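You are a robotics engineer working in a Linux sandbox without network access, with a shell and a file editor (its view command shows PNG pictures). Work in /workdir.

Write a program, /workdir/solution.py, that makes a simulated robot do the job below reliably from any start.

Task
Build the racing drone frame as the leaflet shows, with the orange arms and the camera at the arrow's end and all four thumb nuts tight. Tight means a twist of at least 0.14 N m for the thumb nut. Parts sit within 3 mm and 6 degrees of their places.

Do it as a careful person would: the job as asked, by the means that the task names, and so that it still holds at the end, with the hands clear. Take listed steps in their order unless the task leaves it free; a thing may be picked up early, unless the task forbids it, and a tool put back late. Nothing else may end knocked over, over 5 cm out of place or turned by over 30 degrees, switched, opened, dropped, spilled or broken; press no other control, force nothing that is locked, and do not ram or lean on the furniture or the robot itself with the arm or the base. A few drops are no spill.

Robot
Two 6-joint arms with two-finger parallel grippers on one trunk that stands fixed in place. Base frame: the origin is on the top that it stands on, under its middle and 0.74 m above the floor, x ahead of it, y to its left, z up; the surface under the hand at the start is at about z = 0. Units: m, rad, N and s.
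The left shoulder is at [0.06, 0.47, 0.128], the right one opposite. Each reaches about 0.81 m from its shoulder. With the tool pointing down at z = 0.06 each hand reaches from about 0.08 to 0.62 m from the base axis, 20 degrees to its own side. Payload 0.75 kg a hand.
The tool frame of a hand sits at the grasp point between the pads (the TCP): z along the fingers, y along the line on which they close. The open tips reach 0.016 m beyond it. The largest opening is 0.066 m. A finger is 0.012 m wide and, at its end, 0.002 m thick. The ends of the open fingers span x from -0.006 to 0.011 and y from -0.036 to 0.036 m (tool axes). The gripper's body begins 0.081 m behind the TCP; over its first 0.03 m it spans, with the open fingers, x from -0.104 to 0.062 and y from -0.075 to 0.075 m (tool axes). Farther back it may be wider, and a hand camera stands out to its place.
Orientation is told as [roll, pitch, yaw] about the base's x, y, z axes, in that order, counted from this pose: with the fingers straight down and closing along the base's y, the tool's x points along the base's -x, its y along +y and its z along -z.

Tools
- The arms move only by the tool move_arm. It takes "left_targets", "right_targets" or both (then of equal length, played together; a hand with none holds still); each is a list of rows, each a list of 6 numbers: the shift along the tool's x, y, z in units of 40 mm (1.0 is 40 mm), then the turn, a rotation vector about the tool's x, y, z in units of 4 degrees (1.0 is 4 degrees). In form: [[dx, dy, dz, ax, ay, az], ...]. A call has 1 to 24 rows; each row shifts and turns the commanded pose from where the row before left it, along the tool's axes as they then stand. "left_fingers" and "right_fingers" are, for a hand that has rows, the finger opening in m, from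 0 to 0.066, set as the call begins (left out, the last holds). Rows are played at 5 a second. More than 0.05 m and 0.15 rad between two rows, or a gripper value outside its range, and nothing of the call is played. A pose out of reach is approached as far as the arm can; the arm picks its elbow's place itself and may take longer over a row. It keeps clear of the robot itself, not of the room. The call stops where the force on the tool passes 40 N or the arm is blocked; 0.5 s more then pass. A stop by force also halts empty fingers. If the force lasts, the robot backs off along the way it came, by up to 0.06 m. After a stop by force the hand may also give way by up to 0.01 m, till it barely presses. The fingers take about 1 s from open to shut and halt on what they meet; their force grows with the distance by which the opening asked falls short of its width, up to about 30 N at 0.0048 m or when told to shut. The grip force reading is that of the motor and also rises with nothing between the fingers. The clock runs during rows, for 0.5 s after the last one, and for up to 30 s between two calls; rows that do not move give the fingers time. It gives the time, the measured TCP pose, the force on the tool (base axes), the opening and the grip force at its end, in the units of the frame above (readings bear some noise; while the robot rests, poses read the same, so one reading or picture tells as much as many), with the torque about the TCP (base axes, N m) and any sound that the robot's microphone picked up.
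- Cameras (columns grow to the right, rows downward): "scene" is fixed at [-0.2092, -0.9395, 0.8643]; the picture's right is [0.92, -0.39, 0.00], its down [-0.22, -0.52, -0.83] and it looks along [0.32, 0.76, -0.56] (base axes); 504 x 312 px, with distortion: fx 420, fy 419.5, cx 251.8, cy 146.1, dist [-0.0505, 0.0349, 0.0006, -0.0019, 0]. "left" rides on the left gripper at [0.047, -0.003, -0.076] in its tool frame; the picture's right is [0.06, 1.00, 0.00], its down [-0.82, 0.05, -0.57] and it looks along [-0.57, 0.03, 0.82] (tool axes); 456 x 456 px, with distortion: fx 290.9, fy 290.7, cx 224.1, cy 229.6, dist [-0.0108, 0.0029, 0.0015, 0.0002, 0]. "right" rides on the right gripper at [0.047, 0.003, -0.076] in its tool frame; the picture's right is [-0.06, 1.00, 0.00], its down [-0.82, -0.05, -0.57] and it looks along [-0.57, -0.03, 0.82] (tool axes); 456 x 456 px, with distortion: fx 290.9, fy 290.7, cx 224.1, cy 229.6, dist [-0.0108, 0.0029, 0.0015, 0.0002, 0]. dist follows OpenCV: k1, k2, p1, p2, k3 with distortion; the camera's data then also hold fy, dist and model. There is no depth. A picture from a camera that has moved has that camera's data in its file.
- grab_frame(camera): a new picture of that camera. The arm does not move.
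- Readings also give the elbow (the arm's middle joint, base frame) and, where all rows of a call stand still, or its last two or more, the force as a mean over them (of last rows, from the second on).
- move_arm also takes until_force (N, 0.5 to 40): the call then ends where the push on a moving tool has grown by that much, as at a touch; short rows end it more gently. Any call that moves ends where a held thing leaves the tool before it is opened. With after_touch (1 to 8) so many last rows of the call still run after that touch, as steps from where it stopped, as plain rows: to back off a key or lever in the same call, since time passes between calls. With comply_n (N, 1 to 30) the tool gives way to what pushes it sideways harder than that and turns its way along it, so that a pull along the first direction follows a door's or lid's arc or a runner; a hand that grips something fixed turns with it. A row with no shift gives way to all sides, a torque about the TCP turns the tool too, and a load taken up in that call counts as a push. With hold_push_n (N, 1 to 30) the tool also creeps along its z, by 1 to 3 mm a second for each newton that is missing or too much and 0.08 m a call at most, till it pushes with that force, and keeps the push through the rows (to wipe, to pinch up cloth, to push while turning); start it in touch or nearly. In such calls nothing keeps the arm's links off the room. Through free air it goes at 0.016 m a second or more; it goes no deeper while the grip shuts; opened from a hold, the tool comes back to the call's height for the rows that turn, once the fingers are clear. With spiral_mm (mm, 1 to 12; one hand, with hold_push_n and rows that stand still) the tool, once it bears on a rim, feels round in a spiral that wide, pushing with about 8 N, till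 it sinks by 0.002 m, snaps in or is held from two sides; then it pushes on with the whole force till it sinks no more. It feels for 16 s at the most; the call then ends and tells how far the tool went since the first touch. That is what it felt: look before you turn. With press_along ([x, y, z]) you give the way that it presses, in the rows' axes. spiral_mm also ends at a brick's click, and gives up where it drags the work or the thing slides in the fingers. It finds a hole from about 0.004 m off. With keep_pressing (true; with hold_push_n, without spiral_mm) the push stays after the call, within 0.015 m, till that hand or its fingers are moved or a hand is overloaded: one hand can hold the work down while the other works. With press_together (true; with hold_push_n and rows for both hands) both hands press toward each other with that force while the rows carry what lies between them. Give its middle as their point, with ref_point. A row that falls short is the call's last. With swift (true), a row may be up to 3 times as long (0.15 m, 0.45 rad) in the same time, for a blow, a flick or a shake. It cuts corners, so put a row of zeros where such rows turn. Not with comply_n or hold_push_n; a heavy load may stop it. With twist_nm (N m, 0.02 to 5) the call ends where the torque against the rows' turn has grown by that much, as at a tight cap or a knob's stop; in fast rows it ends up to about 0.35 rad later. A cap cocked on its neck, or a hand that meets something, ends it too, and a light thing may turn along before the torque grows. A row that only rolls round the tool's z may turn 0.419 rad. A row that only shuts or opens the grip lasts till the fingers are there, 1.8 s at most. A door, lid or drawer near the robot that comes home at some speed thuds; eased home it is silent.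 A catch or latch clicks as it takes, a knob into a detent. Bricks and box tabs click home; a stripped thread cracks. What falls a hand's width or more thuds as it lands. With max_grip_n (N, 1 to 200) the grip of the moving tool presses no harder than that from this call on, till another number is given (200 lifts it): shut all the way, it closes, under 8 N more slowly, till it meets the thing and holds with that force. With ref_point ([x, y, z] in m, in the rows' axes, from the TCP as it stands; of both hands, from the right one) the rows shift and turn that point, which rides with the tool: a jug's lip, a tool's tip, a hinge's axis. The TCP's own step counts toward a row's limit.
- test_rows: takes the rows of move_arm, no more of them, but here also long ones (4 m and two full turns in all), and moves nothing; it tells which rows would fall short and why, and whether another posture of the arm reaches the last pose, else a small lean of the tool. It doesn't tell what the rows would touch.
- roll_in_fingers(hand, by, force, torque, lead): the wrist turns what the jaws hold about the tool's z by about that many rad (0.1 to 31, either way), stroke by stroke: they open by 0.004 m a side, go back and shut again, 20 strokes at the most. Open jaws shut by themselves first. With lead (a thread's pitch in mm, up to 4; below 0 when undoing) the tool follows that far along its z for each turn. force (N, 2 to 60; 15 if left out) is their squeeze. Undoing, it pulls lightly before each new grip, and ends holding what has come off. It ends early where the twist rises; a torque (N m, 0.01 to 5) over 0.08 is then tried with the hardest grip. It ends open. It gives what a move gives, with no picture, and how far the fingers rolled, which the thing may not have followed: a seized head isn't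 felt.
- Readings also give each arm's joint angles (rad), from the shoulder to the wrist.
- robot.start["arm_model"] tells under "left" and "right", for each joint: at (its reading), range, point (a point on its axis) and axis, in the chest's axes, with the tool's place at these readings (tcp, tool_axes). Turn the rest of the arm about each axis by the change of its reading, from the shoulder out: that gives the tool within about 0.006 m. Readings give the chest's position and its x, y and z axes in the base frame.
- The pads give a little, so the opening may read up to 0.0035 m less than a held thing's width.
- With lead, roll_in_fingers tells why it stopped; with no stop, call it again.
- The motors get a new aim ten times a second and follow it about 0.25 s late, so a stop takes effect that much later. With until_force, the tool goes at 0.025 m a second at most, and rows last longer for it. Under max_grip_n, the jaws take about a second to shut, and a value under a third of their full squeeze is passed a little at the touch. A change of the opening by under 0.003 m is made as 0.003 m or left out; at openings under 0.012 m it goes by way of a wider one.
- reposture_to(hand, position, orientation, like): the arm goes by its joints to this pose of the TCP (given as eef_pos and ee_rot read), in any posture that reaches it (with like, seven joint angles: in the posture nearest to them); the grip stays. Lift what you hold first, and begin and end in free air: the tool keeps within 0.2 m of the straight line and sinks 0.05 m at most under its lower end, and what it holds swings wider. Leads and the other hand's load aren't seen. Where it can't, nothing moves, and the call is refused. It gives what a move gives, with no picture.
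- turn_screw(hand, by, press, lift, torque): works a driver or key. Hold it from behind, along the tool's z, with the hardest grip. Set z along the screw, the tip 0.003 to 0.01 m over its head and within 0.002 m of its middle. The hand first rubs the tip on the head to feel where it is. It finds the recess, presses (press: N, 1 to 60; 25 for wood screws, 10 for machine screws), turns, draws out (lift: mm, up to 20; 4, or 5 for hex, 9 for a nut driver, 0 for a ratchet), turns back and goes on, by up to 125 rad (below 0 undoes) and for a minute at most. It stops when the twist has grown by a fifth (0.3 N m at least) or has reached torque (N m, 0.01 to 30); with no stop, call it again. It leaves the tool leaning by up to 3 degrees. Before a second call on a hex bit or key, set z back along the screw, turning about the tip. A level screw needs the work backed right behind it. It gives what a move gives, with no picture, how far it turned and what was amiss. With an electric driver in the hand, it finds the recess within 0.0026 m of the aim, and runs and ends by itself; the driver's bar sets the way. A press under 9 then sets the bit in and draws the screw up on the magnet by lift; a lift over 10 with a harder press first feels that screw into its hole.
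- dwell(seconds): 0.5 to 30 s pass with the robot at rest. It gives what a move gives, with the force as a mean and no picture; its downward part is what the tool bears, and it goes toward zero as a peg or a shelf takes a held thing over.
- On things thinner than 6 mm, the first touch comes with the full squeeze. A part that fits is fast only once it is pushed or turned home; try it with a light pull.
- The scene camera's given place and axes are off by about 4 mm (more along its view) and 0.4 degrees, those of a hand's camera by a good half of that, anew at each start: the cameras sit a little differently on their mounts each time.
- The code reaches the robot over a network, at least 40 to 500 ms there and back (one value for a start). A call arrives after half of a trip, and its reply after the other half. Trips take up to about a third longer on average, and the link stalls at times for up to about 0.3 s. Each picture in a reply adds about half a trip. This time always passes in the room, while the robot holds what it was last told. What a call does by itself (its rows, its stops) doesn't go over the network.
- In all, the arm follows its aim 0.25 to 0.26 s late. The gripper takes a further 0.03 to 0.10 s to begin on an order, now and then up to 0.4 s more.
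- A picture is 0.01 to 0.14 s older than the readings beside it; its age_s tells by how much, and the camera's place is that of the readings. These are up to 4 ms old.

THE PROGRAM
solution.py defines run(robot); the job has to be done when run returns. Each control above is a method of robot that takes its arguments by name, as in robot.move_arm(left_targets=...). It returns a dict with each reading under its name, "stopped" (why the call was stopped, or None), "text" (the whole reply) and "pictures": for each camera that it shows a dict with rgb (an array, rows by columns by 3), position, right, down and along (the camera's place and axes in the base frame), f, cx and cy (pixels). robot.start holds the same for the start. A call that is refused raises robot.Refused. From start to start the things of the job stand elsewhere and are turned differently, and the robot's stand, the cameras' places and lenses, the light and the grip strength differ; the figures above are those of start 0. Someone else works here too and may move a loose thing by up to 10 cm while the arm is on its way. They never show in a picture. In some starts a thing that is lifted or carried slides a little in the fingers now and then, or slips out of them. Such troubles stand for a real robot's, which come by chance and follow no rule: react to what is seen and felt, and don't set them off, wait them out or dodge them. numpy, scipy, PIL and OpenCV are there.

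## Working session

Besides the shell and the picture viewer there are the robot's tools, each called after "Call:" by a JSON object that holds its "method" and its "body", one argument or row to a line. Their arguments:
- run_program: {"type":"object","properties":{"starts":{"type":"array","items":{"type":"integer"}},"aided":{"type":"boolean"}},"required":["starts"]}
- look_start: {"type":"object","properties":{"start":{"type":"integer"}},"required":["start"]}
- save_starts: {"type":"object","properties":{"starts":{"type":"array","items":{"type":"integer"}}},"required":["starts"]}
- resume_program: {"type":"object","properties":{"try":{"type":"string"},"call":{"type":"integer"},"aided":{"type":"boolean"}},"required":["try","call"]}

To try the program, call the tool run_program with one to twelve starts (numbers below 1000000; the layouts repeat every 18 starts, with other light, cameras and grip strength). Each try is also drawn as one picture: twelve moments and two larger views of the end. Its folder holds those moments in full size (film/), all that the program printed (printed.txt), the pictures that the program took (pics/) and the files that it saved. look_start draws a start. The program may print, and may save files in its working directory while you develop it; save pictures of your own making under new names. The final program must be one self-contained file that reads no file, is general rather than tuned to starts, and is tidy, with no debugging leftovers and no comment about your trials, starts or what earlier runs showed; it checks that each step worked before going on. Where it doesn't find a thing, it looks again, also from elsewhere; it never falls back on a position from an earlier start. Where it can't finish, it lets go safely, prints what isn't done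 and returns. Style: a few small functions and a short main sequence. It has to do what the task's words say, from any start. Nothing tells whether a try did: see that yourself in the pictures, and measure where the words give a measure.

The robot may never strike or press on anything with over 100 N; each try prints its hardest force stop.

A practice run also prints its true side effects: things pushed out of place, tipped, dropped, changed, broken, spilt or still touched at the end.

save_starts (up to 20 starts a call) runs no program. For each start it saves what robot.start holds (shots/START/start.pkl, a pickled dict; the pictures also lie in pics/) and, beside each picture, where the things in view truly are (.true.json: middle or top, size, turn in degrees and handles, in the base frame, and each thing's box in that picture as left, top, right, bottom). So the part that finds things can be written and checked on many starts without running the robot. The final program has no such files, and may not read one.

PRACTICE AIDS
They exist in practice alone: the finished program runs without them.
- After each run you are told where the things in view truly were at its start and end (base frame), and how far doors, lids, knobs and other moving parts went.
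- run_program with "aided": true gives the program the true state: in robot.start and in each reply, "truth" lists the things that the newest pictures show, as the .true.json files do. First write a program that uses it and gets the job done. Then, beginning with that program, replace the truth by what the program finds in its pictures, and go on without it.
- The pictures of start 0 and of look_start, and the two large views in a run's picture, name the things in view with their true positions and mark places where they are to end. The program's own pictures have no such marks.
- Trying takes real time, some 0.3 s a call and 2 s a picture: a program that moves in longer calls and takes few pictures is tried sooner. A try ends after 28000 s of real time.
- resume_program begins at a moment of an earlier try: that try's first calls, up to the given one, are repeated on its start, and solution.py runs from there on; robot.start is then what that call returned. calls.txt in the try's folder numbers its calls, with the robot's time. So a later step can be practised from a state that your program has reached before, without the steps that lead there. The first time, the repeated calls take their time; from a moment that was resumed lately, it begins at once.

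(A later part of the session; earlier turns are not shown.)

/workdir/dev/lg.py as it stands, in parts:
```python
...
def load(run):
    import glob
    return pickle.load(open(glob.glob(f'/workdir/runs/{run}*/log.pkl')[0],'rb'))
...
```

```bash
cd /workdir && cat src/f_map.py src/f_spot.py src/g_bench.py src/h_plan.py src/i_moves.py
```

```text
# ---------------------------------------------------------------------------------- room to move

CELL, MAP_CORNER, MAP_SIZE = 3, np.array([-150, -690]), (460, 320)
GROUND = MAP_CORNER + CELL * np.stack(np.meshgrid(*map(np.arange, MAP_SIZE[::-1])), axis=-1)
WHITE_STRIP = 260  # up to this x the table may be white, beyond it lies the mat
ROBOT_PARTS = [(Shape([solid('dark', disc(radius), 0, height)]), pose(0, y))
               for y, radius, height in ((0, 45, 900), (470, 125, 200), (-470, 125, 200))]


def cells(points):
    return np.clip((points[..., :2] - MAP_CORNER) / CELL + 0.5, 0, np.array(MAP_SIZE[::-1]) - 1).astype(np.int32)


def relief(items):
    """A height map of (shape, pose) pairs."""
    heights = np.zeros(MAP_SIZE, np.float32)
    blocks = [apply(T, np.r_[s.low, s.high]) for shape, T in items for s in shape.solids]
    for block in sorted(blocks, key=lambda block: block[:, 2].max()):
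        cv2.fillConvexPoly(heights, cv2.convexHull(cells(block)), block[:, 2].max())
    return heights


def widened(heights, margin):
    size = 2 * round(margin / CELL) + 1
    return cv2.dilate(heights, cv2.getStructuringElement(cv2.MORPH_ELLIPSE, (size, size)))


def gripper_points(opening):
    """Points on the fingers, the gripper's body and its camera, in the tool frame."""
    fingers = np.vstack([np.linspace(f.low, f.high, 14) for f in (finger(opening, side) for side in (1, -1))])
    body = np.mgrid[-104:70:9j, -75:75:7j, -81:-141:2j].reshape(3, -1).T
    return np.vstack([*fingers, *(fingers + np.roll(fingers, 1, axis=1)) / 2, body])


class Room:
    """Rates tool poses by how near they come to things and to the ends of the arm's joints."""

    def __init__(self, heights, opening):
        self.layers = np.stack([widened(heights, margin) for margin in (3, 9, 18)], axis=-1)
        self.points = gripper_points(opening)

    def cost(self, hand, tool):
        slack = hand.slack(tool)
        if slack < 0.1:
            return np.inf
        elbow, wrist = hand.forearm(tool)
        points = np.r_[apply(tool, self.points), np.linspace(elbow, wrist, 8)]
        column, row = cells(points).T
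        hits = (self.layers[row, column] > points[:, 2:]).any(0)
        return np.inf if hits[0] else 3 * hits[1] + hits[2] + 5 * max(0.4 - slack, 0)


# ---------------------------------------------------------------------------------- finding parts

def colour_masks(view):
    """Which pixels show which colour, judged against the blue mat."""
    def hsv(image):
        return cv2.split(cv2.cvtColor(np.clip(image, 0, None).astype(np.float32), cv2.COLOR_RGB2HSV))
    hue, saturation, value = hsv(view.rgb)
    mat = (abs(hue - 212) < 18) & (saturation > 0.33) & (value > 90)
    if mat.mean() > 0.04:
        hue, saturation, value = hsv(view.rgb * COLOURS['ground'][0] / np.median(view.rgb[mat], axis=0))

    def tinted(low, high, least=0.3):
        return ((hue - low) % 360 < high - low) & (saturation > least) & (value > 45)
    masks = {'ground': tinted(195, 226) & (value > 105), 'white': (saturation < 0.3) & (value > 135),
             'dark': (value < 75) | ((value < 125) & (saturation < 0.36)), 'orange': tinted(5, 34),
             'brass': tinted(34, 100, 0.12), 'green': tinted(100, 185, 0.12), 'purple': tinted(232, 300), 'red': tinted(335, 372)}
    masks['steel'] = masks['white'] | masks['dark'] | masks['orange']
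    return {name: (mask * view.free).astype(np.uint8) for name, mask in masks.items()}


def probes(shape, rest):
    """Sixteen points per colour on a resting part as seen from above, and a ring on the table around it."""
    half = np.abs(shape.corners).max() + 15
    grid = np.mgrid[-half:half:150j, -half:half:150j, :1].reshape(3, -1).T
    step, eye = half / 75, np.array([0, 0, 9000])
    rays = unit(grid - eye)
    depth, index, _ = shape.cast(apply(inv(rest), eye), rays @ rest[:3, :3])
    names = np.array([s.colour for s in shape.solids] + ['ground'])[index]
    points, groups = eye + np.minimum(depth, eye[2])[:, None] * rays, {}
    for name in np.unique(names):
        region = (names == name).astype(np.uint8)
        inside = step * cv2.distanceTransform(region.reshape(150, 150), cv2.DIST_L2, 3).ravel()
        chosen = np.flatnonzero(abs(inside - 10) < step if name == 'ground' else inside > min(0.5 * inside.max(), 4))
        if region.sum() * step ** 2 > min(100, half):
            groups[name] = points[np.random.default_rng(0).choice(chosen, 16, replace=len(chosen) < 16)]
    return groups


def resemblance(view, masks, camera, groups, places):
    """For each place on the table: how well the picture shows the probes' colours there (0 to 1)."""
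    centres, score = apply(inv(camera), places).astype(np.float32), 1
    for name, points in groups.items():
        pixels = view.pixels(centres[:, None] + (points @ camera[:3, :3]).astype(np.float32))
        share = sample(masks[name], pixels, cv2.INTER_NEAREST).mean(1)
        if name == 'ground':
            white = sample(masks['white'], pixels, cv2.INTER_NEAREST).mean(1)
            share = np.minimum(1.25 * (share + white * np.where(places[:, 0] < WHITE_STRIP, 1, share)), 1)
        score = score * share
    return score ** (1 / len(groups))


def sightings(view, masks, camera, shape, rest, count):
    """Likely poses of a resting part in a picture as (score, pose), tried at `count` turns."""
    groups, found = probes(shape, rest), []
    key = min(groups.keys() - {'ground', 'steel'}, key=lambda name: masks[name].sum())
    table = np.dstack([GROUND, np.zeros(MAP_SIZE)])
    near = table[norm(GROUND - camera[:2, 3], axis=2) < 1.3 * camera[2, 3]]
    for turn in turns(count):
        turned = {name: apply(turn, points) for name, points in groups.items()}
        column, row = np.clip(view.pixels(apply(inv(camera), near + turned[key][0])), 0, len(view.free) - 1).astype(int).T
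        places = near[masks[key][row, column] > 0][:30000]
        if len(places):
            scores = resemblance(view, masks, camera, turned, places)
            found += [(scores[i], pose(*places[i]) @ turn @ rest) for i in np.argsort(-scores)[:60] if scores[i] > 0.5]
    distinct = []
    for score, T in sorted(found, key=lambda item: -item[0]):
        if all(norm((T - other)[:2, 3]) > 16 + np.ptp(shape.corners[:, 1]) / 3 for _, other in distinct):
            distinct.append((score, T))
    return distinct


# ---------------------------------------------------------------------------------- the bench

MEASURING_ERROR = np.diag(np.square([0.15] * 3 + [0.002] * 3))
IN_HAND = np.array([1.2, 0.6, 1, 0.03, 0.04, 0.03])
GOOD_MATCH = 0.5


class Bench:
    """The hands, the parts, and what the cameras have shown of them."""

    def __init__(self, robot):
        self.robot, self.belief, self.parts, self.frame = robot, Belief(), [], None
        self.hands = [Hand(robot, self.belief, side) for side in ('left', 'right')]
        self.ground = np.zeros(MAP_SIZE, np.float32)
        for hand in self.hands:
            fingers = Shape([finger(hand.opening, side) for side in (1, -1)])
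            self.measure(hand, View(robot.start['pictures'][hand.side], []), fingers, hand.tool(), hand.rows(), [])

    def measure(self, hand, view, shape, T, rows, others):
        """Fits a shape near its pose T and corrects the belief. Gives the match, or None if it is hidden."""
        camera = hand.camera()
        rows = adjoint(inv(T)) @ (rows - hand.rows(of_camera=True))
        found = fit(view, shape, inv(camera) @ T, self.belief.spread(rows),
                    [(other.shape, inv(camera) @ other.pose()) for other in others], camera[2, :3])
        if found and found.match > GOOD_MATCH:
            soften = inv(np.eye(6) + found.information @ MEASURING_ERROR)
            self.belief.update(rows, soften @ found.information, soften @ found.pull)
        return found and found.match

    def look(self, hand, *first):
        """Takes a picture and measures the given parts, then the others near by. Gives their matches."""
        view = hand.view()
        near = [part for part in self.parts if norm(part.pose()[:3, 3] - hand.camera()[:3, 3]) < 260]
        return {part: self.measure(hand, view, part.shape, part.pose(), part.rows(), [o for o in near if o is not part])
                for part in dict.fromkeys([*first, *near])}


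# ---------------------------------------------------------------------------------- plans

Plan = namedtuple('Plan', 'cost hand alias grasp goal')
CLEARANCE = 11  # how much wider than a part the fingers open


def room_for(bench, part):
    others = [(other.shape, other.pose()) for other in bench.parts if other is not part and not other.hand]
    return Room(np.maximum(bench.ground, relief(others + ROBOT_PARTS)), HANDLING[part.kind].width + CLEARANCE)


def cheapest(options):
    return min(options, key=lambda option: option[0], default=(np.inf, None))


def ways_to_take(bench, part, grasps, room):
    """For each hand and grasp, the best way to take the part where it lies."""
    for hand in bench.hands:
        for held in grasps:
            cost, alias = cheapest((room.cost(hand, part.pose() @ alias @ held), alias) for alias in ALIASES[part.kind])
            if cost < np.inf:
                yield Plan(cost + norm(part.pose()[:3, 3] - hand.shoulder) / 200, hand, alias, held, None)


def best_plan(bench, part, grasps, goals):
    """The best way to carry a part to one of the goals, which are (cost, pose) pairs; or None."""
    room, plans = room_for(bench, part), []
    for way in ways_to_take(bench, part, grasps, room):
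        cost, goal = cheapest((extra + room.cost(way.hand, goal @ way.grasp), goal) for extra, goal in goals)
        plans.append(way._replace(cost=way.cost + cost, goal=goal))
    plan = cheapest(plans)
    return plan if plan[0] < np.inf else None


def seat_choices(kind, seat):
    """The turns at which a part may go on its seat, as (cost, pose on the frame) pairs."""
    if kind == 'top plate':
        return [(0, seat @ turn) for turn in turns(4)]
    return [(abs(yaw), seat @ pose(rz=yaw)) for yaw in ((0, -0.4, 0.4) if kind in ('spacer', 'thumb nut') else (0,))]


def site_cost(bench, site, room):
    """How awkward it is to build the frame there: arms come with the left hand, small parts with either."""
    cost = 0
    for kind, seat in STEPS[:5] + STEPS[-4:]:
        for hand in bench.hands[:1 if kind.endswith('arm') else 2]:
            cost += min(20, *(extra + room.cost(hand, site @ choice @ held)
                              for extra, choice in seat_choices(kind, seat) for held in HANDLING[kind].grasps))
    return cost


def choose_site(bench):
    """Where to build: in reach of both hands, with as little as can be in the way."""
    fixed = np.maximum(bench.ground, relief(ROBOT_PARTS))
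    room, plate = Room(fixed, 30), bench.frame.pose()
    loose = [relief([(part.shape, part.pose())]) > 0 for part in bench.parts if part is not bench.frame]
    sites = [pose(x, y, rz=yaw) for x in range(180, 281, 20) for y in range(-30, 31, 15) for yaw in np.arange(24) * pi / 12]
    options = []
    for site in [plate] + sites:
        taken = widened(relief([(FINISHED, site)]), 18) > 0
        if not fixed[taken].any():
            chores = sum((taken & mask).any() for mask in loose) + (site is not plate)
            options.append((2 * chores + norm(twist(inv(plate) @ site)[3:]) / 4, site))
    options.sort(key=lambda option: option[0])
    best = np.inf, None
    for cost, site in options:
        if cost < best[0]:
            best = cheapest([best, (cost + site_cost(bench, site, room), site)])
    return best[1]


def parking_places(bench, part, site):
    """Free places beside the site where the part could wait, as (cost, pose) pairs."""
    others = [(other.shape, other.pose()) for other in bench.parts if other is not part] + ROBOT_PARTS
    taken = np.maximum(bench.ground, relief(others + [(FINISHED, site)]))
    free = CELL * cv2.distanceTransform((taken == 0).astype(np.uint8), cv2.DIST_L2, 3)
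    outline_points, places = part.shape.edges[::5, :3], []
    for x, y in np.mgrid[120:401:20, -400:401:20].reshape(2, -1).T:
        for turn in turns(8):
            place = pose(x, y) @ turn @ UPRIGHT[part.kind]
            column, row = cells(np.r_[apply(place, outline_points), place[None, :3, 3]]).T
            if free[row, column].min() > 25:
                places.append((norm((place - part.pose())[:2, 3]) / 200 + norm((place - site)[:2, 3]) / 200
                               - min(free[row, column].min(), 45) / 20, place))
    return sorted(places, key=lambda place: place[0])[:160]


# ---------------------------------------------------------------------------------- moves

CRUISE = 130


def aloft(hand, tool):
    """A pose over this one that is high enough to cross the bench, drawn in to where the arm reaches."""
    T = tool.copy()
    T[2, 3] = max(T[2, 3], CRUISE)
    wrist = T[:3, 3] - WRIST_TO_TCP * T[:3, 2] - hand.shoulder
    T[:2, 3] -= wrist[:2] * max(1 - np.sqrt(588 ** 2 - wrist[2] ** 2) / norm(wrist[:2]), 0)
    return T


def travel(hand, goal, opening=None):
    """Up, across in the lane between the mast and the leaflet, and down to the goal."""
    start, end = aloft(hand, hand.tool()), aloft(hand, goal)
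    far = norm((end - start)[:3, 3]) > 120
    lane = [aloft(hand, pose(np.clip(T[0, 3], 170, 400) - T[0, 3]) @ T) for T in (start, end) if far]
    return hand.go(start, *lane, end, goal, opening=opening)


def rest_pose(hand):
    return pose(260, hand.shoulder[1], 250) @ DOWN


def make_way(bench, hand):
    """Sends the other hand to its own side."""
    for other in bench.hands:
        if other is not hand and norm((other.tool() - rest_pose(other))[:3, 3]) > 60:
            travel(other, rest_pose(other))


def miss(T, goal, lever=30):
    """How far a pose is from its goal across z, with turns counted at a lever."""
    step = twist(inv(goal) @ T)
    return norm(step[:2]) + lever * abs(step[5])


def settle(hand, goal, tolerance, **options):
    """Goes to a pose, and again while the readings show that the joints stuck short of it."""
    for _ in range(4):
        hand.go(goal, **options)
        step = twist(inv(goal) @ hand.tool())
        if norm(step[:2]) < tolerance and abs(step[2]) < 2 * tolerance:
            break


def hold(bench, hand, part, local):
    part.hand, part.local = hand, local
    bench.belief.loosen(part, IN_HAND, 0)


def pick(bench, plan, part):
    hand, width = plan.hand, HANDLING[part.kind].width
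    part.local = part.local @ plan.alias
    make_way(bench, hand)
    travel(hand, aloft(hand, part.pose() @ plan.grasp @ pose(z=-70)) if part.pose()[0, 3] > 450 else part.pose() @ plan.grasp @ pose(z=-70), OPEN)
    note('high', bench.look(hand, part)[part], twist(inv(part.pose() @ plan.grasp) @ hand.tool()))
    hand.go(part.pose() @ plan.grasp @ pose(z=-10 - (part.shape.corners[:, 2].max() - plan.grasp[2, 3] + 16) * (part.kind[-3:] != 'arm') - 10 * (part.kind[-3:] == 'arm')), opening=width + CLEARANCE)
    note('low', bench.look(hand, part)[part], twist(inv(part.pose() @ plan.grasp) @ hand.tool()))
    hand.go(part.pose() @ plan.grasp @ pose(z=-5))
    settle(hand, part.pose() @ plan.grasp, 0.6)
    note('at', 0, twist(inv(part.pose() @ plan.grasp) @ hand.tool()))
    hand.grip(0)
    note('shut', hand.opening, twist(inv(part.pose() @ plan.grasp) @ hand.tool()))
    local = inv(hand.tool()) @ part.pose()
    local[1, 3] = inv(plan.grasp)[1, 3]
    hold(bench, hand, part, local)
    hand.go(pose(z=25) @ hand.tool())
    note('held', bench.look(hand, part)[part], twist(plan.grasp @ part.local), hand.opening)


def let_go(bench, hand, part, where):
    hand.grip(HANDLING[part.kind].width + CLEARANCE)
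    part.hand, part.local = None, where
    bench.belief.loosen(part, ON_TABLE * (0.3, 0.3, 1, 1, 1, 0.4), 0)
    hand.go(hand.tool() @ pose(z=-45))


def put(bench, plan, part):
    hand = plan.hand
    travel(hand, pose(z=20) @ plan.goal @ inv(part.local))
    note('over', bench.look(hand, part)[part], twist(plan.grasp @ part.local))
    hand.go(pose(z=5) @ plan.goal @ inv(part.local))
    hand.go(pose(z=-1.5) @ plan.goal @ inv(part.local), learn=0)
    note('down', 0, twist(inv(plan.goal) @ part.pose()))
    let_go(bench, hand, part, plan.goal)
    note('left', bench.look(hand, part)[part], twist(inv(plan.goal) @ part.pose()))


def mount(bench, plan, part, seat):
    hand, frame = plan.hand, bench.frame
    tips = BOLT_TIP - seat[2, 3]

    def above(height):
        return frame.pose() @ pose(z=height) @ seat @ inv(part.local)

    def error():
        return twist(inv(frame.pose() @ seat) @ part.pose())

    def check(name):
        seen = bench.look(hand, frame, part)
        note(name, seen[frame], seen[part], error(), np.sqrt(np.diag(bench.belief.spread(adjoint(inv(part.pose())) @ (part.rows() - frame.rows())))) * (1, 1, 1, 1e3, 1e3, 1e3))

    travel(hand, above(tips + 30) @ pose(x=40 * part.kind.endswith('arm')))
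    check('pre')
    hand.go(above(tips + 14))
    check('high')
    hand.go(above(tips + 7))
    note('step', error())
    hand.go(above(tips + 3))
    check('hover')
    for _ in range(4):
        if norm(error()[:2]) + 30 * abs(error()[5]) * (part.kind not in ('spacer', 'thumb nut')) < 0.6:
            break
        hand.go(above(tips + 2.5))
        note('fix', error())
    hand.go(above(tips - 2))
    note('in', error())
    hand.go(above(tips - 7), learn=0)
    check('on')
    if part.kind == 'thumb nut':
        return
    hand.go(above(8), learn=0.3)
    check('low')
    hand.go(above(3), learn=0)
    note('step', error())
    hand.go(above(-2), learn=0)
    check('seat')
    let_go(bench, hand, part, frame.pose() @ seat)
    check('free')
    bench.parts.remove(part)
    frame.shape = Shape(frame.shape.solids + placed(part.shape.solids, seat), 76)
```

```bash
cd /workdir && cat dev/eng.py dev/rec.py dev/q1.py dev/q2.py dev/q4.py dev/t8.py dev/s1.py dev/s3.py dev/t7.py; head -c 1500 dev/lay.py; echo; tail -20 dev/lay.py | cut -c1-200; ls runs
```

```text
import glob,pickle,json,time,sys
_src=''.join(open(f).read() for f in sorted(glob.glob('/workdir/src/[a-z]_*.py')))
open('/workdir/dev/_all.py','w').write(_src)
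exec(compile(_src,'/workdir/dev/_all.py','exec'))
from lg import sheet,load
np.set_printoptions(precision=3,suppress=True,linewidth=170)
def overlay(view,items,up,sc=2,crop=False):
    im=cv2.resize(np.clip(view.rgb,0,255).astype(np.uint8),None,fx=sc,fy=sc,interpolation=cv2.INTER_CUBIC); U=[]
    for i,(shape,Z) in enumerate(items):
        e=outline(view,shape,Z,items[:i]+items[i+1:],up)
        if not len(e.points): continue
        off,cl=edge_offsets(view,e,Z,2); u=view.pixels(apply(Z,e.points)); U.append(u)
        for p,o,c in zip(u,off,cl): cv2.circle(im,tuple((((p+.5)*sc-.5)*16).astype(int)),12,(0,255,0) if c>.4 and abs(o)<0.9 else (255,0,0),-1,cv2.LINE_AA,4)
    if crop and U:
        lo=np.clip(U[0].min(0)-10,0,456).astype(int)*sc; hi=np.clip(U[0].max(0)+10,0,456).astype(int)*sc; im=im[lo[1]:hi[1],lo[0]:hi[0]]
    return im
def truth_pose(t,kind):
    x,y=np.array(t['centre'][:2])*1e3; a=np.radians(t['yaw'])
    if kind=='bottom plate': return pose(x,y,rz=a-pi/2)@pose(-16)
    if kind=='camera deck': return pose(x,y,rz=a-pi/2)@pose(-9)
    if kind.endswith('arm'): return pose(x,y,rz=a)@pose(-34,0,1)@pose(ry=-0.03)
    if kind=='leaflet': return pose(x,y,rz=a+pi/2)
    return pose(x,y,rz=a)
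def truth_list(things):
    arms=sorted([t for t in things if t['name']=='motor arm'],key=lambda t:t['centre'][0]); out=[]
    for t in things:
        k=t['name']
        if k=='motor arm': k='orange arm' if arms.index(t)<2 else 'white arm'
        if k=='racing frame leaflet': k='leaflet'
        if k in SHAPES: out.append((k,truth_pose(t,k)))
    return out
def truth_start(n):
    T=[]
    for f in sorted(glob.glob(f'/workdir/shots/{n%18}/pics/*.true.json')):
        for t in json.load(open(f))['things']:
            if not any(u['name']==t['name'] and u['centre']==t['centre'] for u in T): T.append(t)
    return truth_list(T)

# ---- dev only
import pickle, time, traceback
np.set_printoptions(precision=2,suppress=True,linewidth=170)
class Rec:
    def __init__(s,robot): s.r=robot; s.start=robot.start; s.log=[]; s.Refused=robot.Refused; s.t0=time.time()
    def __getattr__(s,name):
        f=getattr(s.r,name)
        def g(**k):
            r=f(**k); s.log.append((name,k,r)); return r
        return g
    def dump(s):
        pickle.dump((s.start,s.log),open('log.pkl','wb')); print('calls',len(s.log),'pics',sum(e[0]=='grab_frame' for e in s.log),'real',round(time.time()-s.t0),'cpu',round(time.process_time()))
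def note(name,*a):
    def f(x):
        if isinstance(x,np.ndarray) and len(x)==6 and abs(x[3:]).max()<0.8: return '[%5.1f %5.1f %5.1f |%4.0f %4.0f %4.0f]'%(*x[:3],*x[3:]*1e3)
        return '%.2f'%x if isinstance(x,float) else str(x)
    print('  %-6s'%name,*map(f,a))
SURVEY=[(360,480,-30),(380,270,-60),(360,180,0),(180,60,120),(200,240,60)]
def run(robot):
    robot=Rec(robot); B=Belief(); H=[Hand(robot,B,s) for s in('left','right')]
    H[1].go(pose(260,-470,250)@DOWN)
    for h,m in zip(H,(1,-1)):
        for x,y,a in SURVEY:
            h.go(pose(x,m*y,250,rz=m*np.radians(a))@DOWN@pose(ry=0.26)); h.view()
        h.go(pose(260,m*470,250)@DOWN)
    robot.dump()
def run(robot):
    robot=Rec(robot)
    try:
        b=setup(robot); site=choose_site(b); print('site',twist(site))
        taken=widened(relief([(FINISHED,site)]),18)>0
        for p in [p for p in b.parts if p is not b.frame and (taken&(relief([(p.shape,p.pose())])>0)).any()]:
            h=HANDLING[p.kind]; pl=best_plan(b,p,h.grasps+h.other_grasps,parking_places(b,p,site)); print('park',p.kind,len(robot.log)); pick(b,pl,p); put(b,pl,p)
        pl=best_plan(b,b.frame,HANDLING['bottom plate'].grasps,[(0,site)]); print('plate',len(robot.log)); pick(b,pl,b.frame); put(b,pl,b.frame)
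        for kind,seat in STEPS[:11]:
            F=b.frame.pose(); opts=[(best_plan(b,p,HANDLING[kind].grasps,[(c,F@s) for c,s in seat_choices(kind,seat)]),p) for p in b.parts if p.kind==kind]
            pl,p=min([o for o in opts if o[0]],key=lambda o:o[0].cost); print('mount',kind,pl.hand.side,len(robot.log))
            pick(b,pl,p); mount(b,pl,p,inv(F)@pl.goal)
    except Exception: traceback.print_exc()
    robot.dump()
def tr(robot,side='right'):
    r=[e[2] for e in robot.log if e[0]=='grab_frame'][-1]
    print('     ',[(t['name'],t['centre'],t['yaw']) for t in r['truth'] if t['name'] in('thumb nut','top plate') and t['centre'][2]>0.03])
def sh(n,robot,s):
    r=[e[2] for e in robot.log if e[0]!='grab_frame'][-1]
    print(n,r['time'],r[s+'_eef_pos'],'Tz',r[s+'_torque'][2],'w',r[s+'_grip_width'],'q',r[s+'_joint angles'][-1],r['stopped'] and r['stopped'][:60],[(k[:50],str(v)[:40]) for k,v in r.items() if v and k not in('text','pictures','truth','time','stopped') and not k.startswith(('left','chest','right','stopped'))]); return r
def roll(hand,to,step=0.41,**k):
    by=to-inverse(hand.shoulder,hand.aim)[5]; n=int(abs(by)/step)+1
    return hand.play([hand.aim@pose(rz=by*(i+1)/n) for i in range(n)],**k)
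def fresh(robot):
    robot.start=dict(robot.start,pictures={s:robot.grab_frame(camera=s)['pictures'][s] for s in('left','right')})
    b=Bench(robot); b.frame=Part(b.belief,'bottom plate',pose(217,10.5,rz=np.radians(181))); b.parts=[b.frame]
    b.frame.shape=Shape(bottom_plate()+[s for k,seat in STEPS[:10] for s in placed(SHAPES[k].solids,seat)],76)
    b.parts+=[Part(b.belief,'thumb nut',pose(*p)) for p in[(356,-182),(203,-273),(424,-156),(303,-166)]]
    return b
def run(robot):
    robot=Rec(robot)
    try:
        b=fresh(robot); h=b.hands[1]; note('frame',b.look(h,b.frame)[b.frame]); kind,seat=STEPS[10]; p=b.parts[3]; F=b.frame.pose()
        pl=best_plan(b,p,HANDLING[kind].grasps,[(c,F@s) for c,s in seat_choices(kind,seat)]); seat=inv(F)@pl.goal
        pick(b,pl,p); mount(b,pl,p,seat); tr(robot); let_go(b,h,p,p.pose()); b.parts.remove(p); b.look(h); tr(robot)
        o=b.hands[0]; on=b.frame.pose()@seat
        room=Room(np.maximum(relief([(Shape([solid('dark',disc(135),0,900)]),on)]+ROBOT_PARTS+[(q.shape,q.pose()) for q in b.parts[1:]]),0),47)
        motor=b.frame.pose()@pose(*-seat[:2,3]*124.5/45.25)
        g=grasp(0,0,7,np.arctan2(*-seat[1::-1,3]),0.5); print('hold',room.cost(o,motor@g))
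        travel(o,motor@g@pose(z=-60),50); b.look(o); o.go(motor@g@pose(z=-8)); settle(o,motor@g,1); o.grip(34); print('motor',o.opening); b.look(o)
        b.belief.loosen(b.frame,[2,2,0,0,0,.02])
        for i in range(9):
            h.grip(30); b.belief.loosen(b.frame,[.7,.7,0,0,0,.01])
            roll(h,-2.7); s=b.look(h,b.frame); tr(robot)
            on=b.frame.pose()@seat; note('nut',s[b.frame],(inv(on)@h.tool())[:3,3])
            goal=on@grasp(0,0,6); goal=goal@pose(rz=-2.7-h.joints_for(goal)[5]); h.go(goal)
            if i==0: b.look(h,b.frame); on=b.frame.pose()@seat; goal=on@grasp(0,0,6); goal=goal@pose(rz=-2.7-h.joints_for(goal)[5]); settle(h,goal,.7)
            h.grip(0); print('     shut',(inv(on)@h.tool())[:3,3],len(robot.log)); ok=roll(h,2.7,twist_nm=0.15); sh('turn',robot,'right')
            if not ok: break
        b.look(h); tr(robot)
        for i in range(30):
            if h.joints[5]>2.6: h.grip(30); roll(h,-2.7); h.grip(0)
            h.play([h.aim@pose(rz=0.125),h.aim@pose(rz=0.25)]); r=sh('more',robot,'right')
            if i%4==3: b.look(h); tr(robot)
    except Exception: traceback.print_exc()
    robot.dump()
from eng import *
class R: pass
SP=np.diag(np.square([2.5,2.5,3,.015,.015,.07]))
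res={}
for run in sys.argv[1:]:
  st,L=load(run); r=R(); r.start=st; b=Bench(r); H={h.side:h for h in b.hands}; T={}
  for name,k,rep in L:
    for t in rep.get('truth',[]): T.setdefault((t['name'],tuple(t['centre'])),t)
  T=truth_list(list(T.values())) if T else truth_start(int(run[-3:])); T=[t for t in T if t[0]!='leaflet']; best=[(0,0)]*len(T); t0=time.time(); fp=[]
  for name,k,rep in L:
    if name=='move_arm':
        for h in b.hands: h.take(rep)
    else:
        h=H[k['camera']]; v=h.view(rep['pictures'][h.side]); m=colour_masks(v); C=h.camera()
        for kind in HANDLING:
            for sc,X in sightings(v,m,C,SHAPES[kind],UPRIGHT[kind],1 if kind in('spacer','thumb nut') else 48):
                f=fit(v,SHAPES[kind],inv(C)@X,SP,[],C[2,:3]); mt=f.match if f else 0
                ok=[i for i,(k2,Y) in enumerate(T) if k2==kind and norm((X-Y)[:2,3])<35 and (kind in('spacer','thumb nut','top plate') or abs(twist(inv(X)@Y)[5])<0.3)]
                if ok: best[ok[0]]=max(best[ok[0]],(sc,mt),key=lambda a:a[0]*a[1])
                elif sc*mt>0.3: fp.append(f'{kind[:8]} {sc:.2f}/{mt:.2f} {X[:2,3].round().astype(int)}')
  print(run,len(T),f'{time.time()-t0:.0f}s','weak',[f'{k[:8]} {s:.2f}/{m:.2f} {Y[:2,3].round().astype(int)}' for (k,Y),(s,m) in zip(T,best) if s*m<0.68],'FP',fp)
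from eng import *
st,L=load(sys.argv[1]); ims=[list(r['pictures'].values())[0]['rgb'] for n,k,r in L if n=='grab_frame']
sheet(ims,cols=4,sc=0.9)
from eng import *
st,L=load(sys.argv[1]); idx=[i for i,e in enumerate(L) if e[0]=='grab_frame' and int(sys.argv[2])<=i<int(sys.argv[3])]
h=int(sys.argv[4]) if len(sys.argv)>4 else 456
sheet([list(L[i][2]['pictures'].values())[0]['rgb'][:h] for i in idx],cols=4,sc=1,names=[i+1 for i in idx])
from eng import *
class R: pass
for n in range(18):
    r=R(); r.start=pickle.load(open(f'../shots/{n}/start.pkl','rb')); b=Bench(r); T=truth_start(n)
    b.parts=[Part(b.belief,k,X) for k,X in T if k!='leaflet']; b.frame=[p for p in b.parts if p.kind=='bottom plate'][0]
    t0=time.time(); site=choose_site(b); t1=time.time()
    taken=widened(relief([(FINISHED,site)]),18)>0; way=[p for p in b.parts if p is not b.frame and (taken&(relief([(p.shape,p.pose())])>0)).any()]
    c=site_cost(b,site,Room(relief(ROBOT_PARTS),30))
    out=[]
    for p in way:
        h=HANDLING[p.kind]; pl=best_plan(b,p,h.grasps+h.other_grasps,parking_places(b,p,site)); out.append((p.kind,pl and (pl.hand.side[0],pl.goal[:2,3].round().tolist())))
        if pl: p.local=pl.goal
    pl=best_plan(b,b.frame,HANDLING['bottom plate'].grasps,[(0,site)]); b.frame.local=site
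    bad=[(p.kind,p.pose()[:2,3].round().tolist()) for p in b.parts if p is not b.frame and not all(best_plan(b,p,HANDLING[k].grasps,[(c_,site@s_) for c_,s_ in seat_choices(k,s)]) for k,s in STEPS if k==p.kind)]
    print(n,twist(site)[[0,1,5]],'cost',round(c,1),f'{t1-t0:.1f}s {time.time()-t1:.1f}s',pl and pl.hand.side,out,'BAD',bad)
LAY=[[('bottom plate', [116.0529, 226.706, 0.0, -0.0, -0.0, -1.7628]), ('orange arm', [206.6283, 251.0828, 1.0, 0.0225, -0.0241, 1.5009]), ('orange arm', [283.1866, 352.9793, 1.0, -0.0241, -0.0233, -1.6056]), ('white arm', [338.9633, 358.8706, 1.0, -0.0249, -0.0228, -1.6579]), ('white arm', [396.1866, 287.0207, 1.0, 0.0241, -0.0233, 1.6056]), ('camera deck', [325.0982, 111.452, 0.0, 0.0, 0.0, 0.9948]), ('top plate', [176.0, 32.0, 0.0, 0.0, 0.0, 0.8029]), ('spacer', [465.0, -285.0, 0.0, -0.0, -0.0, -2.5133]), ('spacer', [372.0, -208.0, 0.0, 0.0, 0.0, 1.1868]), ('spacer', [110.0, -155.0, 0.0, 0.0, 0.0, 2.6878]), ('spacer', [160.0, -132.0, 0.0, 0.0, 0.0, 1.9024]), ('thumb nut', [155.0, -167.0, 0.0, 0.0, 0.0, -1.5708]), ('thumb nut', [329.0, -207.0, 0.0, -0.0, -0.0, -2.1468]), ('thumb nut', [329.0, -250.0, 0.0, 0.0, 0.0, -1.5533]), ('thumb nut', [400.0, -165.0, 0.0, -0.0, -0.0, -1.9722])], [('bottom plate', [335.6198, 47.5898, 0.0, 0.0, 0.0, 0.2793]), ('orange arm', [135.2253, 238.0099, 1.0, 0.0272, -0.0213, 1.815]), ('orange arm', [234.2002, 298.8415, 1.0, -0.0196, -0.0256, -1.3089]), ('white arm', [347.5066, 302.3359, 1.0, -0.0283, -0.0205, -1.8848]), ('white arm', [416.0, 297.0, 1.0, 0.0236, -0.0236, 1.5707]), ('camera deck', [381.3724, -115.8378, 0.0, -0.0, -0.0, -2.5307]), ('top plate', [119.0, 78.0, 0.0, -0.0, -0.0, -1.8675]), ('spacer', [204.0, -29.0, 0.0, 0.0, 0.0, 0.5934]), ('spacer', [143.0, -54.0, 0.0, 0.0, 0.0, 0.192]), ('spacer', [231.0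, 102.0, 0.0, 0.0, 0.0, -0.2094
LAY=[[('bottom plate', [116.0529, 226.706, 0.0, -0.0, -0.0, -1.7628]), ('orange arm', [206.6283, 251.0828, 1.0, 0.0225, -0.0241, 1.5009]), ('orange arm', [283.1866, 352.9793, 1.0, -0.0241, -0.0233, -1
def setup(robot):
    b=Bench(robot); pts=np.array([t['centre'][:2] for t in robot.start['truth']])*1e3
    lay=min(LAY,key=lambda l:sum(min(norm(pts-t[:2],axis=1).min(),30) for k,t in l if k in('spacer','thumb nut','top plate')))
    b.parts=[Part(b.belief,k,pose(*t)) for k,t in lay]; b.frame=[p for p in b.parts if p.kind=='bottom plate'][0]; return b
002_start1
003_start0
004_start2
005_start2
006_start5
007_start2
007_start20
008_start3
008_start8
009_start100
009_start101
009_start102
009_start103
009_start104
009_start105
009_start106
009_start107
009_start108
010_start5
010_start9
011_start9
012_start9
013_start9
014_start9
015_start9
016_start9
017_start9
018_start9
```

View /workdir/start0/pics/000_scene.png

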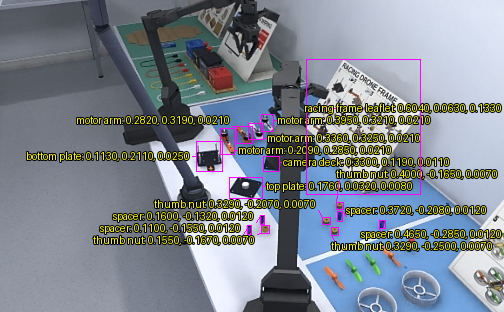

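```bash
cd /workdir/dev && cat lg.py && python s1.py 009_start101 2>&1 | tail -3; python - <<'E'
from eng import *
for n in range(100,109):
    st,L=load(f'009_start{n}')
    print(n, 'truth' in st, [k for k in L[1][2].keys()][:20] if n==100 else '')
E
cat ../runs/009_start101/printed.txt | head -50; ls ../runs/009_start101
```

```text
import pickle,sys,numpy as np,cv2
sys.path.insert(0,'/workdir/dev')
from kin import *
np.set_printoptions(precision=4,suppress=True,linewidth=160)
def load(run):
    import glob
    return pickle.load(open(glob.glob(f'/workdir/runs/{run}*/log.pkl')[0],'rb'))
def sheet(ims,out='/workdir/dev/m.png',cols=3,sc=1.0,names=None):
    o=[]
    for i,im in enumerate(ims):
        im=np.ascontiguousarray(im[...,::-1]) if im.ndim==3 else cv2.cvtColor(im,cv2.COLOR_GRAY2BGR)
        im=cv2.resize(im,None,fx=sc,fy=sc,interpolation=cv2.INTER_CUBIC if sc>1 else cv2.INTER_AREA)
        cv2.putText(im,str(names[i] if names else i),(3,12),0,0.45,(0,255,255),1); o.append(im)
    h=max(i.shape[0] for i in o); w=max(i.shape[1] for i in o)
    o=[cv2.copyMakeBorder(i,0,h-i.shape[0],0,w-i.shape[1],0) for i in o]
    while len(o)%cols: o.append(np.zeros_like(o[0]))
    cv2.imwrite(out,np.vstack([np.hstack(o[i:i+cols]) for i in range(0,len(o),cols)]))
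100 True ['stopped', 'text', 'time', 'left_eef_pos', 'left_ee_rot', 'left_force', 'left_torque', 'left_grip_width', 'left_grasp_force', 'left_joint angles', 'left_elbow', 'right_eef_pos', 'right_ee_rot', 'right_force', 'right_torque', 'right_grip_width', 'right_grasp_force', 'right_joint angles', 'right_elbow', "left joints allow a turn about the tool's z of"]
101 True 
102 True 
103 True 
104 True 
105 True 
106 True 
107 True 
108 True 
calls 27 pics 10 real 34 cpu 1
calls.txt
film
film.png
log.pkl
pics
printed.txt
solution.py
```

View /workdir/dev/m.png

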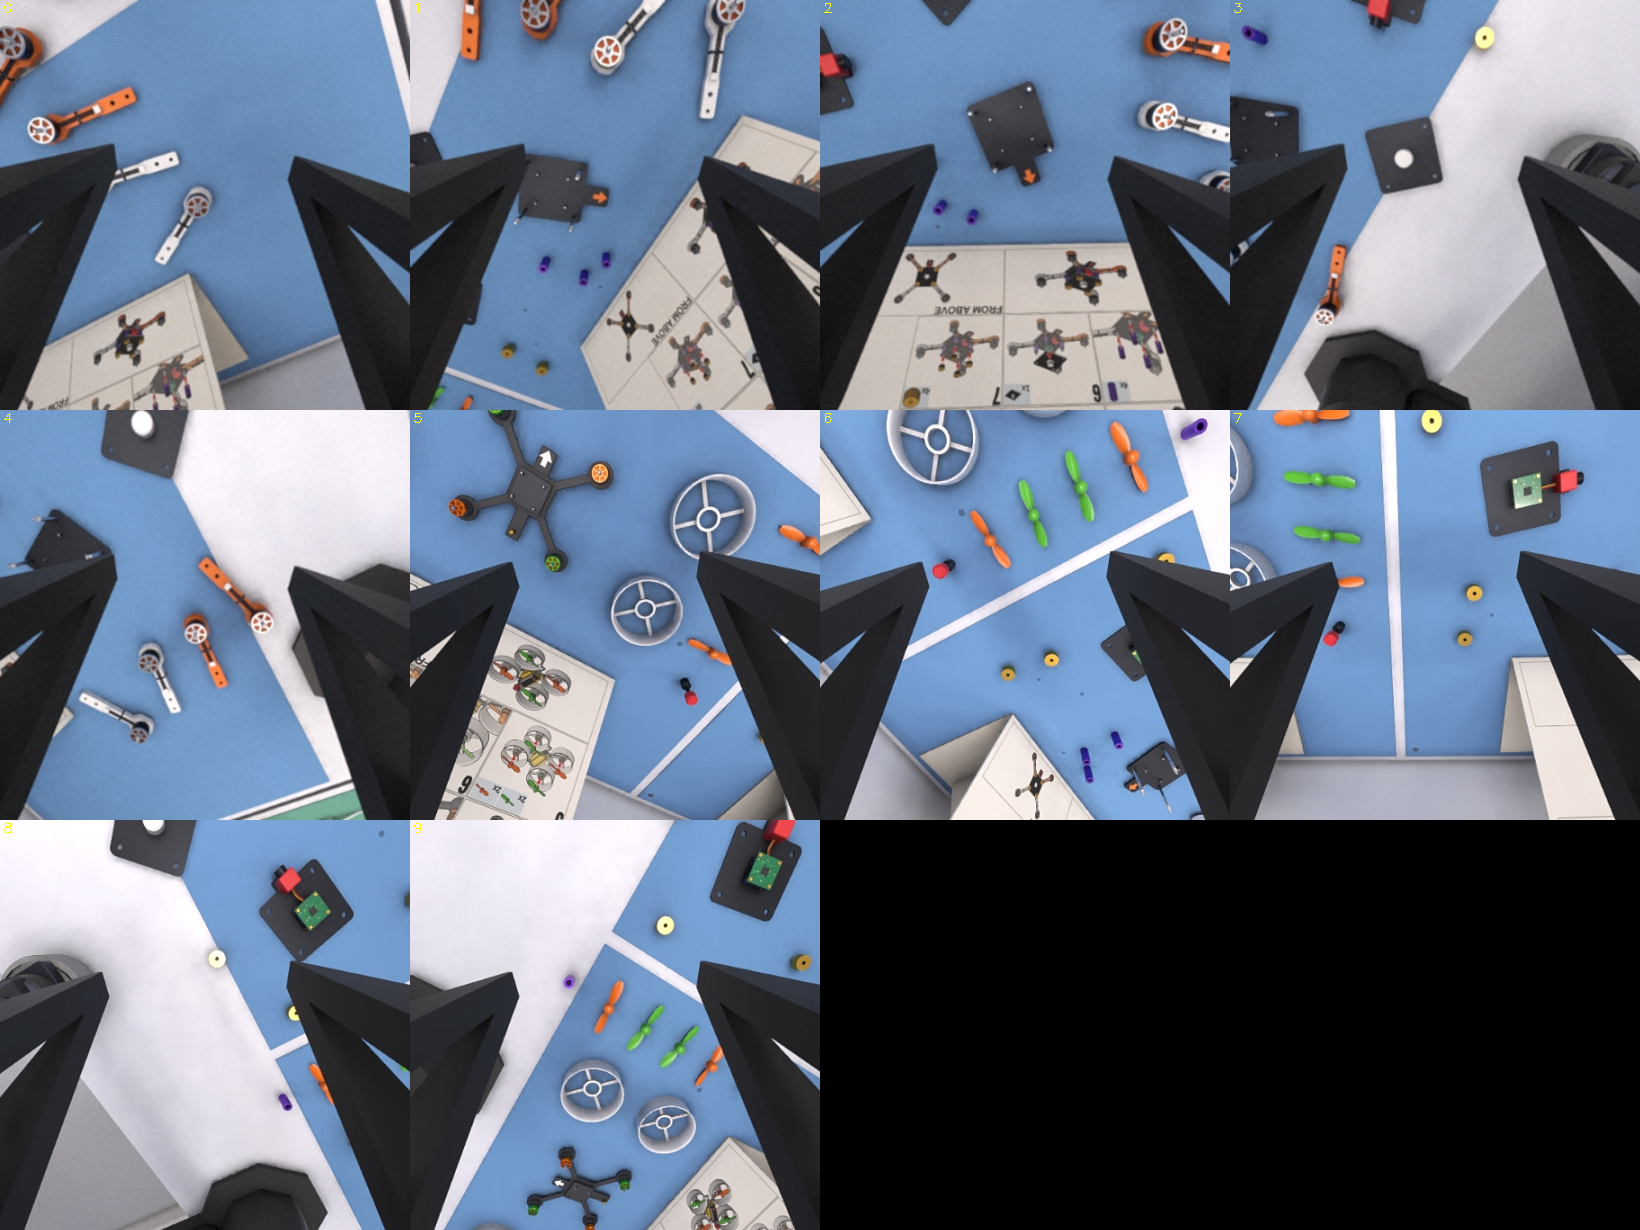

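```bash
cd /workdir/dev && python - <<'E'
from eng import *
for n in range(100,109):
    st,L=load(f'009_start{n}'); T={}
    for i,(name,k,rep) in enumerate([(0,0,st)]+L):
        for t in rep.get('truth',[]): T.setdefault((t['name'],tuple(t['centre']),t['yaw']),[]).append(i)
    from collections import Counter
    c=Counter(k[0] for k in T); print(n,dict(c))
    for k,v in T.items():
        if c[k[0]]>(4 if k[0] in('spacer','thumb nut','motor arm') else 1): print('    ',k,v)
print(json.dumps(L[2][2]['truth'][0]))
print(L[1][2]['text'])
E
python t8.py 009_start101 009_start105 009_start108
```

```text
100 {'bottom plate': 1, 'motor arm': 4, 'camera deck': 1, 'top plate': 1, 'spacer': 4, 'thumb nut': 4, 'push-on propeller': 4, 'propeller duct': 2, 'video antenna': 1, 'ducted drone frame': 1}
     ('push-on propeller', (0.361, -0.285, 0.008), -98.0) [0, 18, 19, 20, 26]
     ('propeller duct', (0.286, -0.4, 0.013), -90.0) [1, 2, 3, 4, 5, 6, 7, 8, 9, 10, 11, 12, 13, 14, 16, 24, 25, 27]
     ('propeller duct', (0.414, -0.4, 0.013), -90.0) [15, 16, 27]
     ('push-on propeller', (0.419, -0.285, 0.008), -86.0) [17, 23]
     ('push-on propeller', (0.245, -0.285, 0.008), -84.0) [21, 22, 23, 24, 25, 26]
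     ('push-on propeller', (0.303, -0.285, 0.008), -95.0) [23, 24, 25, 26]
101 {'bottom plate': 1, 'motor arm': 4, 'camera deck': 1, 'top plate': 1, 'spacer': 4, 'thumb nut': 4, 'racing frame leaflet': 1, 'propeller duct': 2, 'ducted drone frame': 1, 'push-on propeller': 4, 'video antenna': 1}
     ('propeller duct', (0.286, -0.4, 0.013), -90.0) [1, 2, 3, 4, 5, 6, 7, 8, 9, 10, 11, 12, 13, 14, 16, 27]
     ('propeller duct', (0.414, -0.4, 0.013), -90.0) [15, 16]
     ('push-on propeller', (0.361, -0.285, 0.008), -98.0) [17, 18, 19, 20]
     ('push-on propeller', (0.419, -0.285, 0.008), -86.0) [17]
     ('push-on propeller', (0.303, -0.285, 0.008), -95.0) [20, 21, 22, 23, 24, 25, 26]
     ('push-on propeller', (0.245, -0.285, 0.008), -84.0) [21, 22, 23, 24, 25, 26]
102 {'bottom plate': 1, 'motor arm': 4, 'camera deck': 1, 'top plate': 1, 'spacer': 4, 'thumb nut': 4, 'racing frame leaflet': 1, 'propeller duct': 2, 'video antenna': 1, 'push-on propeller': 3, 'video plug': 1}
     ('propeller duct', (0.236, -0.5, 0.013), -90.0) [1, 2, 3, 4, 5, 6, 7, 8, 9, 10, 11, 12, 13, 14, 27]
     ('propeller duct', (0.364, -0.5, 0.013), -90.0) [15, 16]
     ('push-on propeller', (0.369, -0.385, 0.008), -86.0) [18, 19, 20]
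     ('push-on propeller', (0.195, -0.385, 0.008), -84.0) [23, 24, 25, 26]
     ('push-on propeller', (0.253, -0.385, 0.008), -95.0) [24, 25, 26, 27]
103 {'bottom plate': 1, 'motor arm': 4, 'camera deck': 1, 'top plate': 1, 'spacer': 4, 'thumb nut': 4, 'racing frame leaflet': 1, 'push-on propeller': 2, 'propeller duct': 2, 'ducted drone frame': 1, 'video antenna': 1}
     ('push-on propeller', (0.311, -0.285, 0.008), -98.0) [0]
     ('propeller duct', (0.236, -0.4, 0.013), -90.0) [1, 2, 3, 4, 5, 8, 9, 10, 11, 12, 13, 14, 27]
     ('propeller duct', (0.364, -0.4, 0.013), -90.0) [15, 16]
     ('push-on propeller', (0.195, -0.285, 0.008), -84.0) [21, 22, 23, 24, 25, 26]
104 {'bottom plate': 1, 'motor arm': 4, 'camera deck': 1, 'top plate': 1, 'spacer': 4, 'thumb nut': 4, 'racing frame leaflet': 1, 'propeller duct': 2, 'video antenna': 1, 'video plug': 1, 'push-on propeller': 1}
     ('propeller duct', (0.236, -0.5, 0.013), -90.0) [2, 3, 4, 5, 6, 7, 8, 9, 10, 11, 12, 13, 14, 27]
     ('propeller duct', (0.364, -0.5, 0.013), -90.0) [15, 16]
105 {'bottom plate': 1, 'motor arm': 4, 'camera deck': 1, 'top plate': 1, 'spacer': 4, 'thumb nut': 4, 'racing frame leaflet': 1, 'propeller duct': 2, 'video antenna': 1, 'push-on propeller': 3, 'video plug': 1}
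     ('propeller duct', (0.286, -0.5, 0.013), -90.0) [1, 2, 3, 4, 5, 6, 7, 8, 9, 10, 11, 12, 13, 14, 27]
     ('propeller duct', (0.414, -0.5, 0.013), -90.0) [15, 16]
     ('push-on propeller', (0.361, -0.385, 0.008), -98.0) [19, 20]
     ('push-on propeller', (0.245, -0.385, 0.008), -84.0) [24, 25, 26, 27]
     ('push-on propeller', (0.303, -0.385, 0.008), -95.0) [26]
106 {'bottom plate': 1, 'motor arm': 4, 'camera deck': 1, 'top plate': 1, 'spacer': 4, 'thumb nut': 4, 'push-on propeller': 3, 'video plug': 1}
     ('push-on propeller', (0.303, -0.435, 0.008), -95.0) [0]
     ('push-on propeller', (0.245, -0.435, 0.008), -84.0) [1, 2, 3, 4, 5, 6, 7, 8, 9, 10, 11, 12, 13, 14, 27]
     ('push-on propeller', (0.361, -0.435, 0.008), -98.0) [15, 16, 17, 18]
107 {'bottom plate': 1, 'motor arm': 4, 'camera deck': 1, 'top plate': 1, 'spacer': 4, 'thumb nut': 4, 'push-on propeller': 3, 'propeller duct': 2, 'video antenna': 1, 'video plug': 1}
     ('push-on propeller', (0.361, -0.385, 0.008), -98.0) [0, 17, 18, 19, 20]
     ('propeller duct', (0.286, -0.5, 0.013), -90.0) [1, 2, 3, 4, 5, 6, 7, 8, 9, 10, 11, 12, 13, 14, 15, 16, 27]
     ('push-on propeller', (0.245, -0.385, 0.008), -84.0) [3, 4, 7, 8, 9, 10, 11, 12, 13, 14, 21, 22, 23, 24, 25, 26, 27]
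     ('propeller duct', (0.414, -0.5, 0.013), -90.0) [15, 16]
     ('push-on propeller', (0.303, -0.385, 0.008), -95.0) [20, 25, 26]
108 {'bottom plate': 1, 'motor arm': 4, 'camera deck': 1, 'top plate': 1, 'spacer': 4, 'thumb nut': 4, 'racing frame leaflet': 1, 'propeller duct': 2, 'push-on propeller': 2, 'video plug': 1}
     ('propeller duct', (0.286, -0.5, 0.013), -90.0) [1, 2, 3, 4, 5, 6, 7, 8, 9, 10, 11, 12, 13, 14, 27]
     ('propeller duct', (0.414, -0.5, 0.013), -90.0) [15, 16]
     ('push-on propeller', (0.361, -0.385, 0.008), -98.0) [17, 18, 19, 20]
     ('push-on propeller', (0.245, -0.385, 0.008), -84.0) [24, 25, 26]
{"name": "bottom plate", "centre": [0.113, 0.211, 0.025], "size": [0.084, 0.116, 0.05], "yaw": -11.0, "tilt": 0, "foot_top_z": [0.0, 0.05]}
time: 4.6
left_eef_pos: [0.3603, 0.4799, 0.2476]
left_ee_rot: [-0.009, 0.266, -0.52]
left_force: [0.6, -0.2, 2.3]
left_torque: [-0.1, -0.27, 0.01]
left_grip_width: 0.0661
left_grasp_force: 0.0
left_joint angles: [0.042, -0.04, 0.0, 1.578, -0.117, 1.845, -0.496]
left_elbow: [0.107, 0.4679, 0.4301]
right_eef_pos: [0.2584, -0.473, 0.2511]
right_ee_rot: [0.021, -0.005, 0.0]
right_force: [7.8, 0.8, 4.3]
right_torque: [0.01, -0.08, -0.04]
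right_grip_width: 0.0661
right_grasp_force: 0.2
right_joint angles: [-0.037, -0.531, 0.0, 1.988, 0.023, 1.681, -0.037]
right_elbow: [-0.0411, -0.4661, 0.417]
left joints allow a turn about the tool's z of: [2.443, -3.491]
chest position: [-0.0, -0.0001, 0.128]
chest axes: [[1.0, 0.0, 0.0], [0.0, 1.0, 0.0], [0.0, 0.0, 1.0]]
009_start101 15 27s weak ['top plat 0.90/0.36 [201 101]'] FP ['white ar 0.82/0.39 [267 318]', 'white ar 0.80/0.44 [423 444]', 'white ar 0.72/0.95 [276 396]', 'white ar 0.63/0.89 [264 402]', 'orange a 0.86/0.50 [180 315]', 'white ar 0.68/0.50 [267 402]', 'white ar 0.63/0.82 [201 294]', 'thumb nu 0.87/0.77 [ 408 -534]', 'thumb nu 0.56/0.88 [ 294 -525]', 'bottom p 0.93/0.96 [393 135]', 'white ar 0.85/0.36 [603 -30]', 'top plat 0.73/0.51 [570 -39]', 'spacer 0.90/0.55 [420  30]', 'top plat 0.96/0.83 [309 -81]', 'camera d 0.89/0.98 [306 -99]', 'thumb nu 0.96/0.96 [ 408 -144]']
009_start105 15 26s weak [] FP ['white ar 0.87/0.47 [399 195]', 'white ar 0.83/0.46 [459 318]', 'white ar 0.87/0.42 [291 195]', 'white ar 0.85/0.50 [399 201]', 'white ar 0.68/0.90 [321 267]', 'orange a 0.93/0.35 [168 240]', 'white ar 0.67/0.46 [294 198]', 'white ar 0.63/0.89 [318 267]', 'thumb nu 0.66/0.49 [ 408 -603]', 'white ar 1.00/0.34 [  72 -276]', 'white ar 0.95/0.32 [ 156 -150]', 'camera d 0.89/0.95 [ 372 -105]', 'spacer 1.00/0.97 [ 357 -207]']
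009_start108 15 31s weak ['top plat 1.00/0.31 [176  32]', 'thumb nu 0.00/0.00 [ 329 -207]'] FP ['white ar 0.85/0.37 [540 162]', 'white ar 0.87/0.44 [396 369]', 'white ar 0.84/0.48 [279 261]', 'white ar 0.83/0.37 [528 162]', 'white ar 0.82/0.42 [330 270]', 'white ar 0.71/0.98 [285 339]', 'white ar 0.85/0.43 [330 273]', 'white ar 0.70/0.95 [279 339]', 'white ar 0.91/0.37 [237 609]', 'spacer 0.54/0.58 [ 474 -372]', 'thumb nu 0.71/0.65 [ 420 -618]']
```

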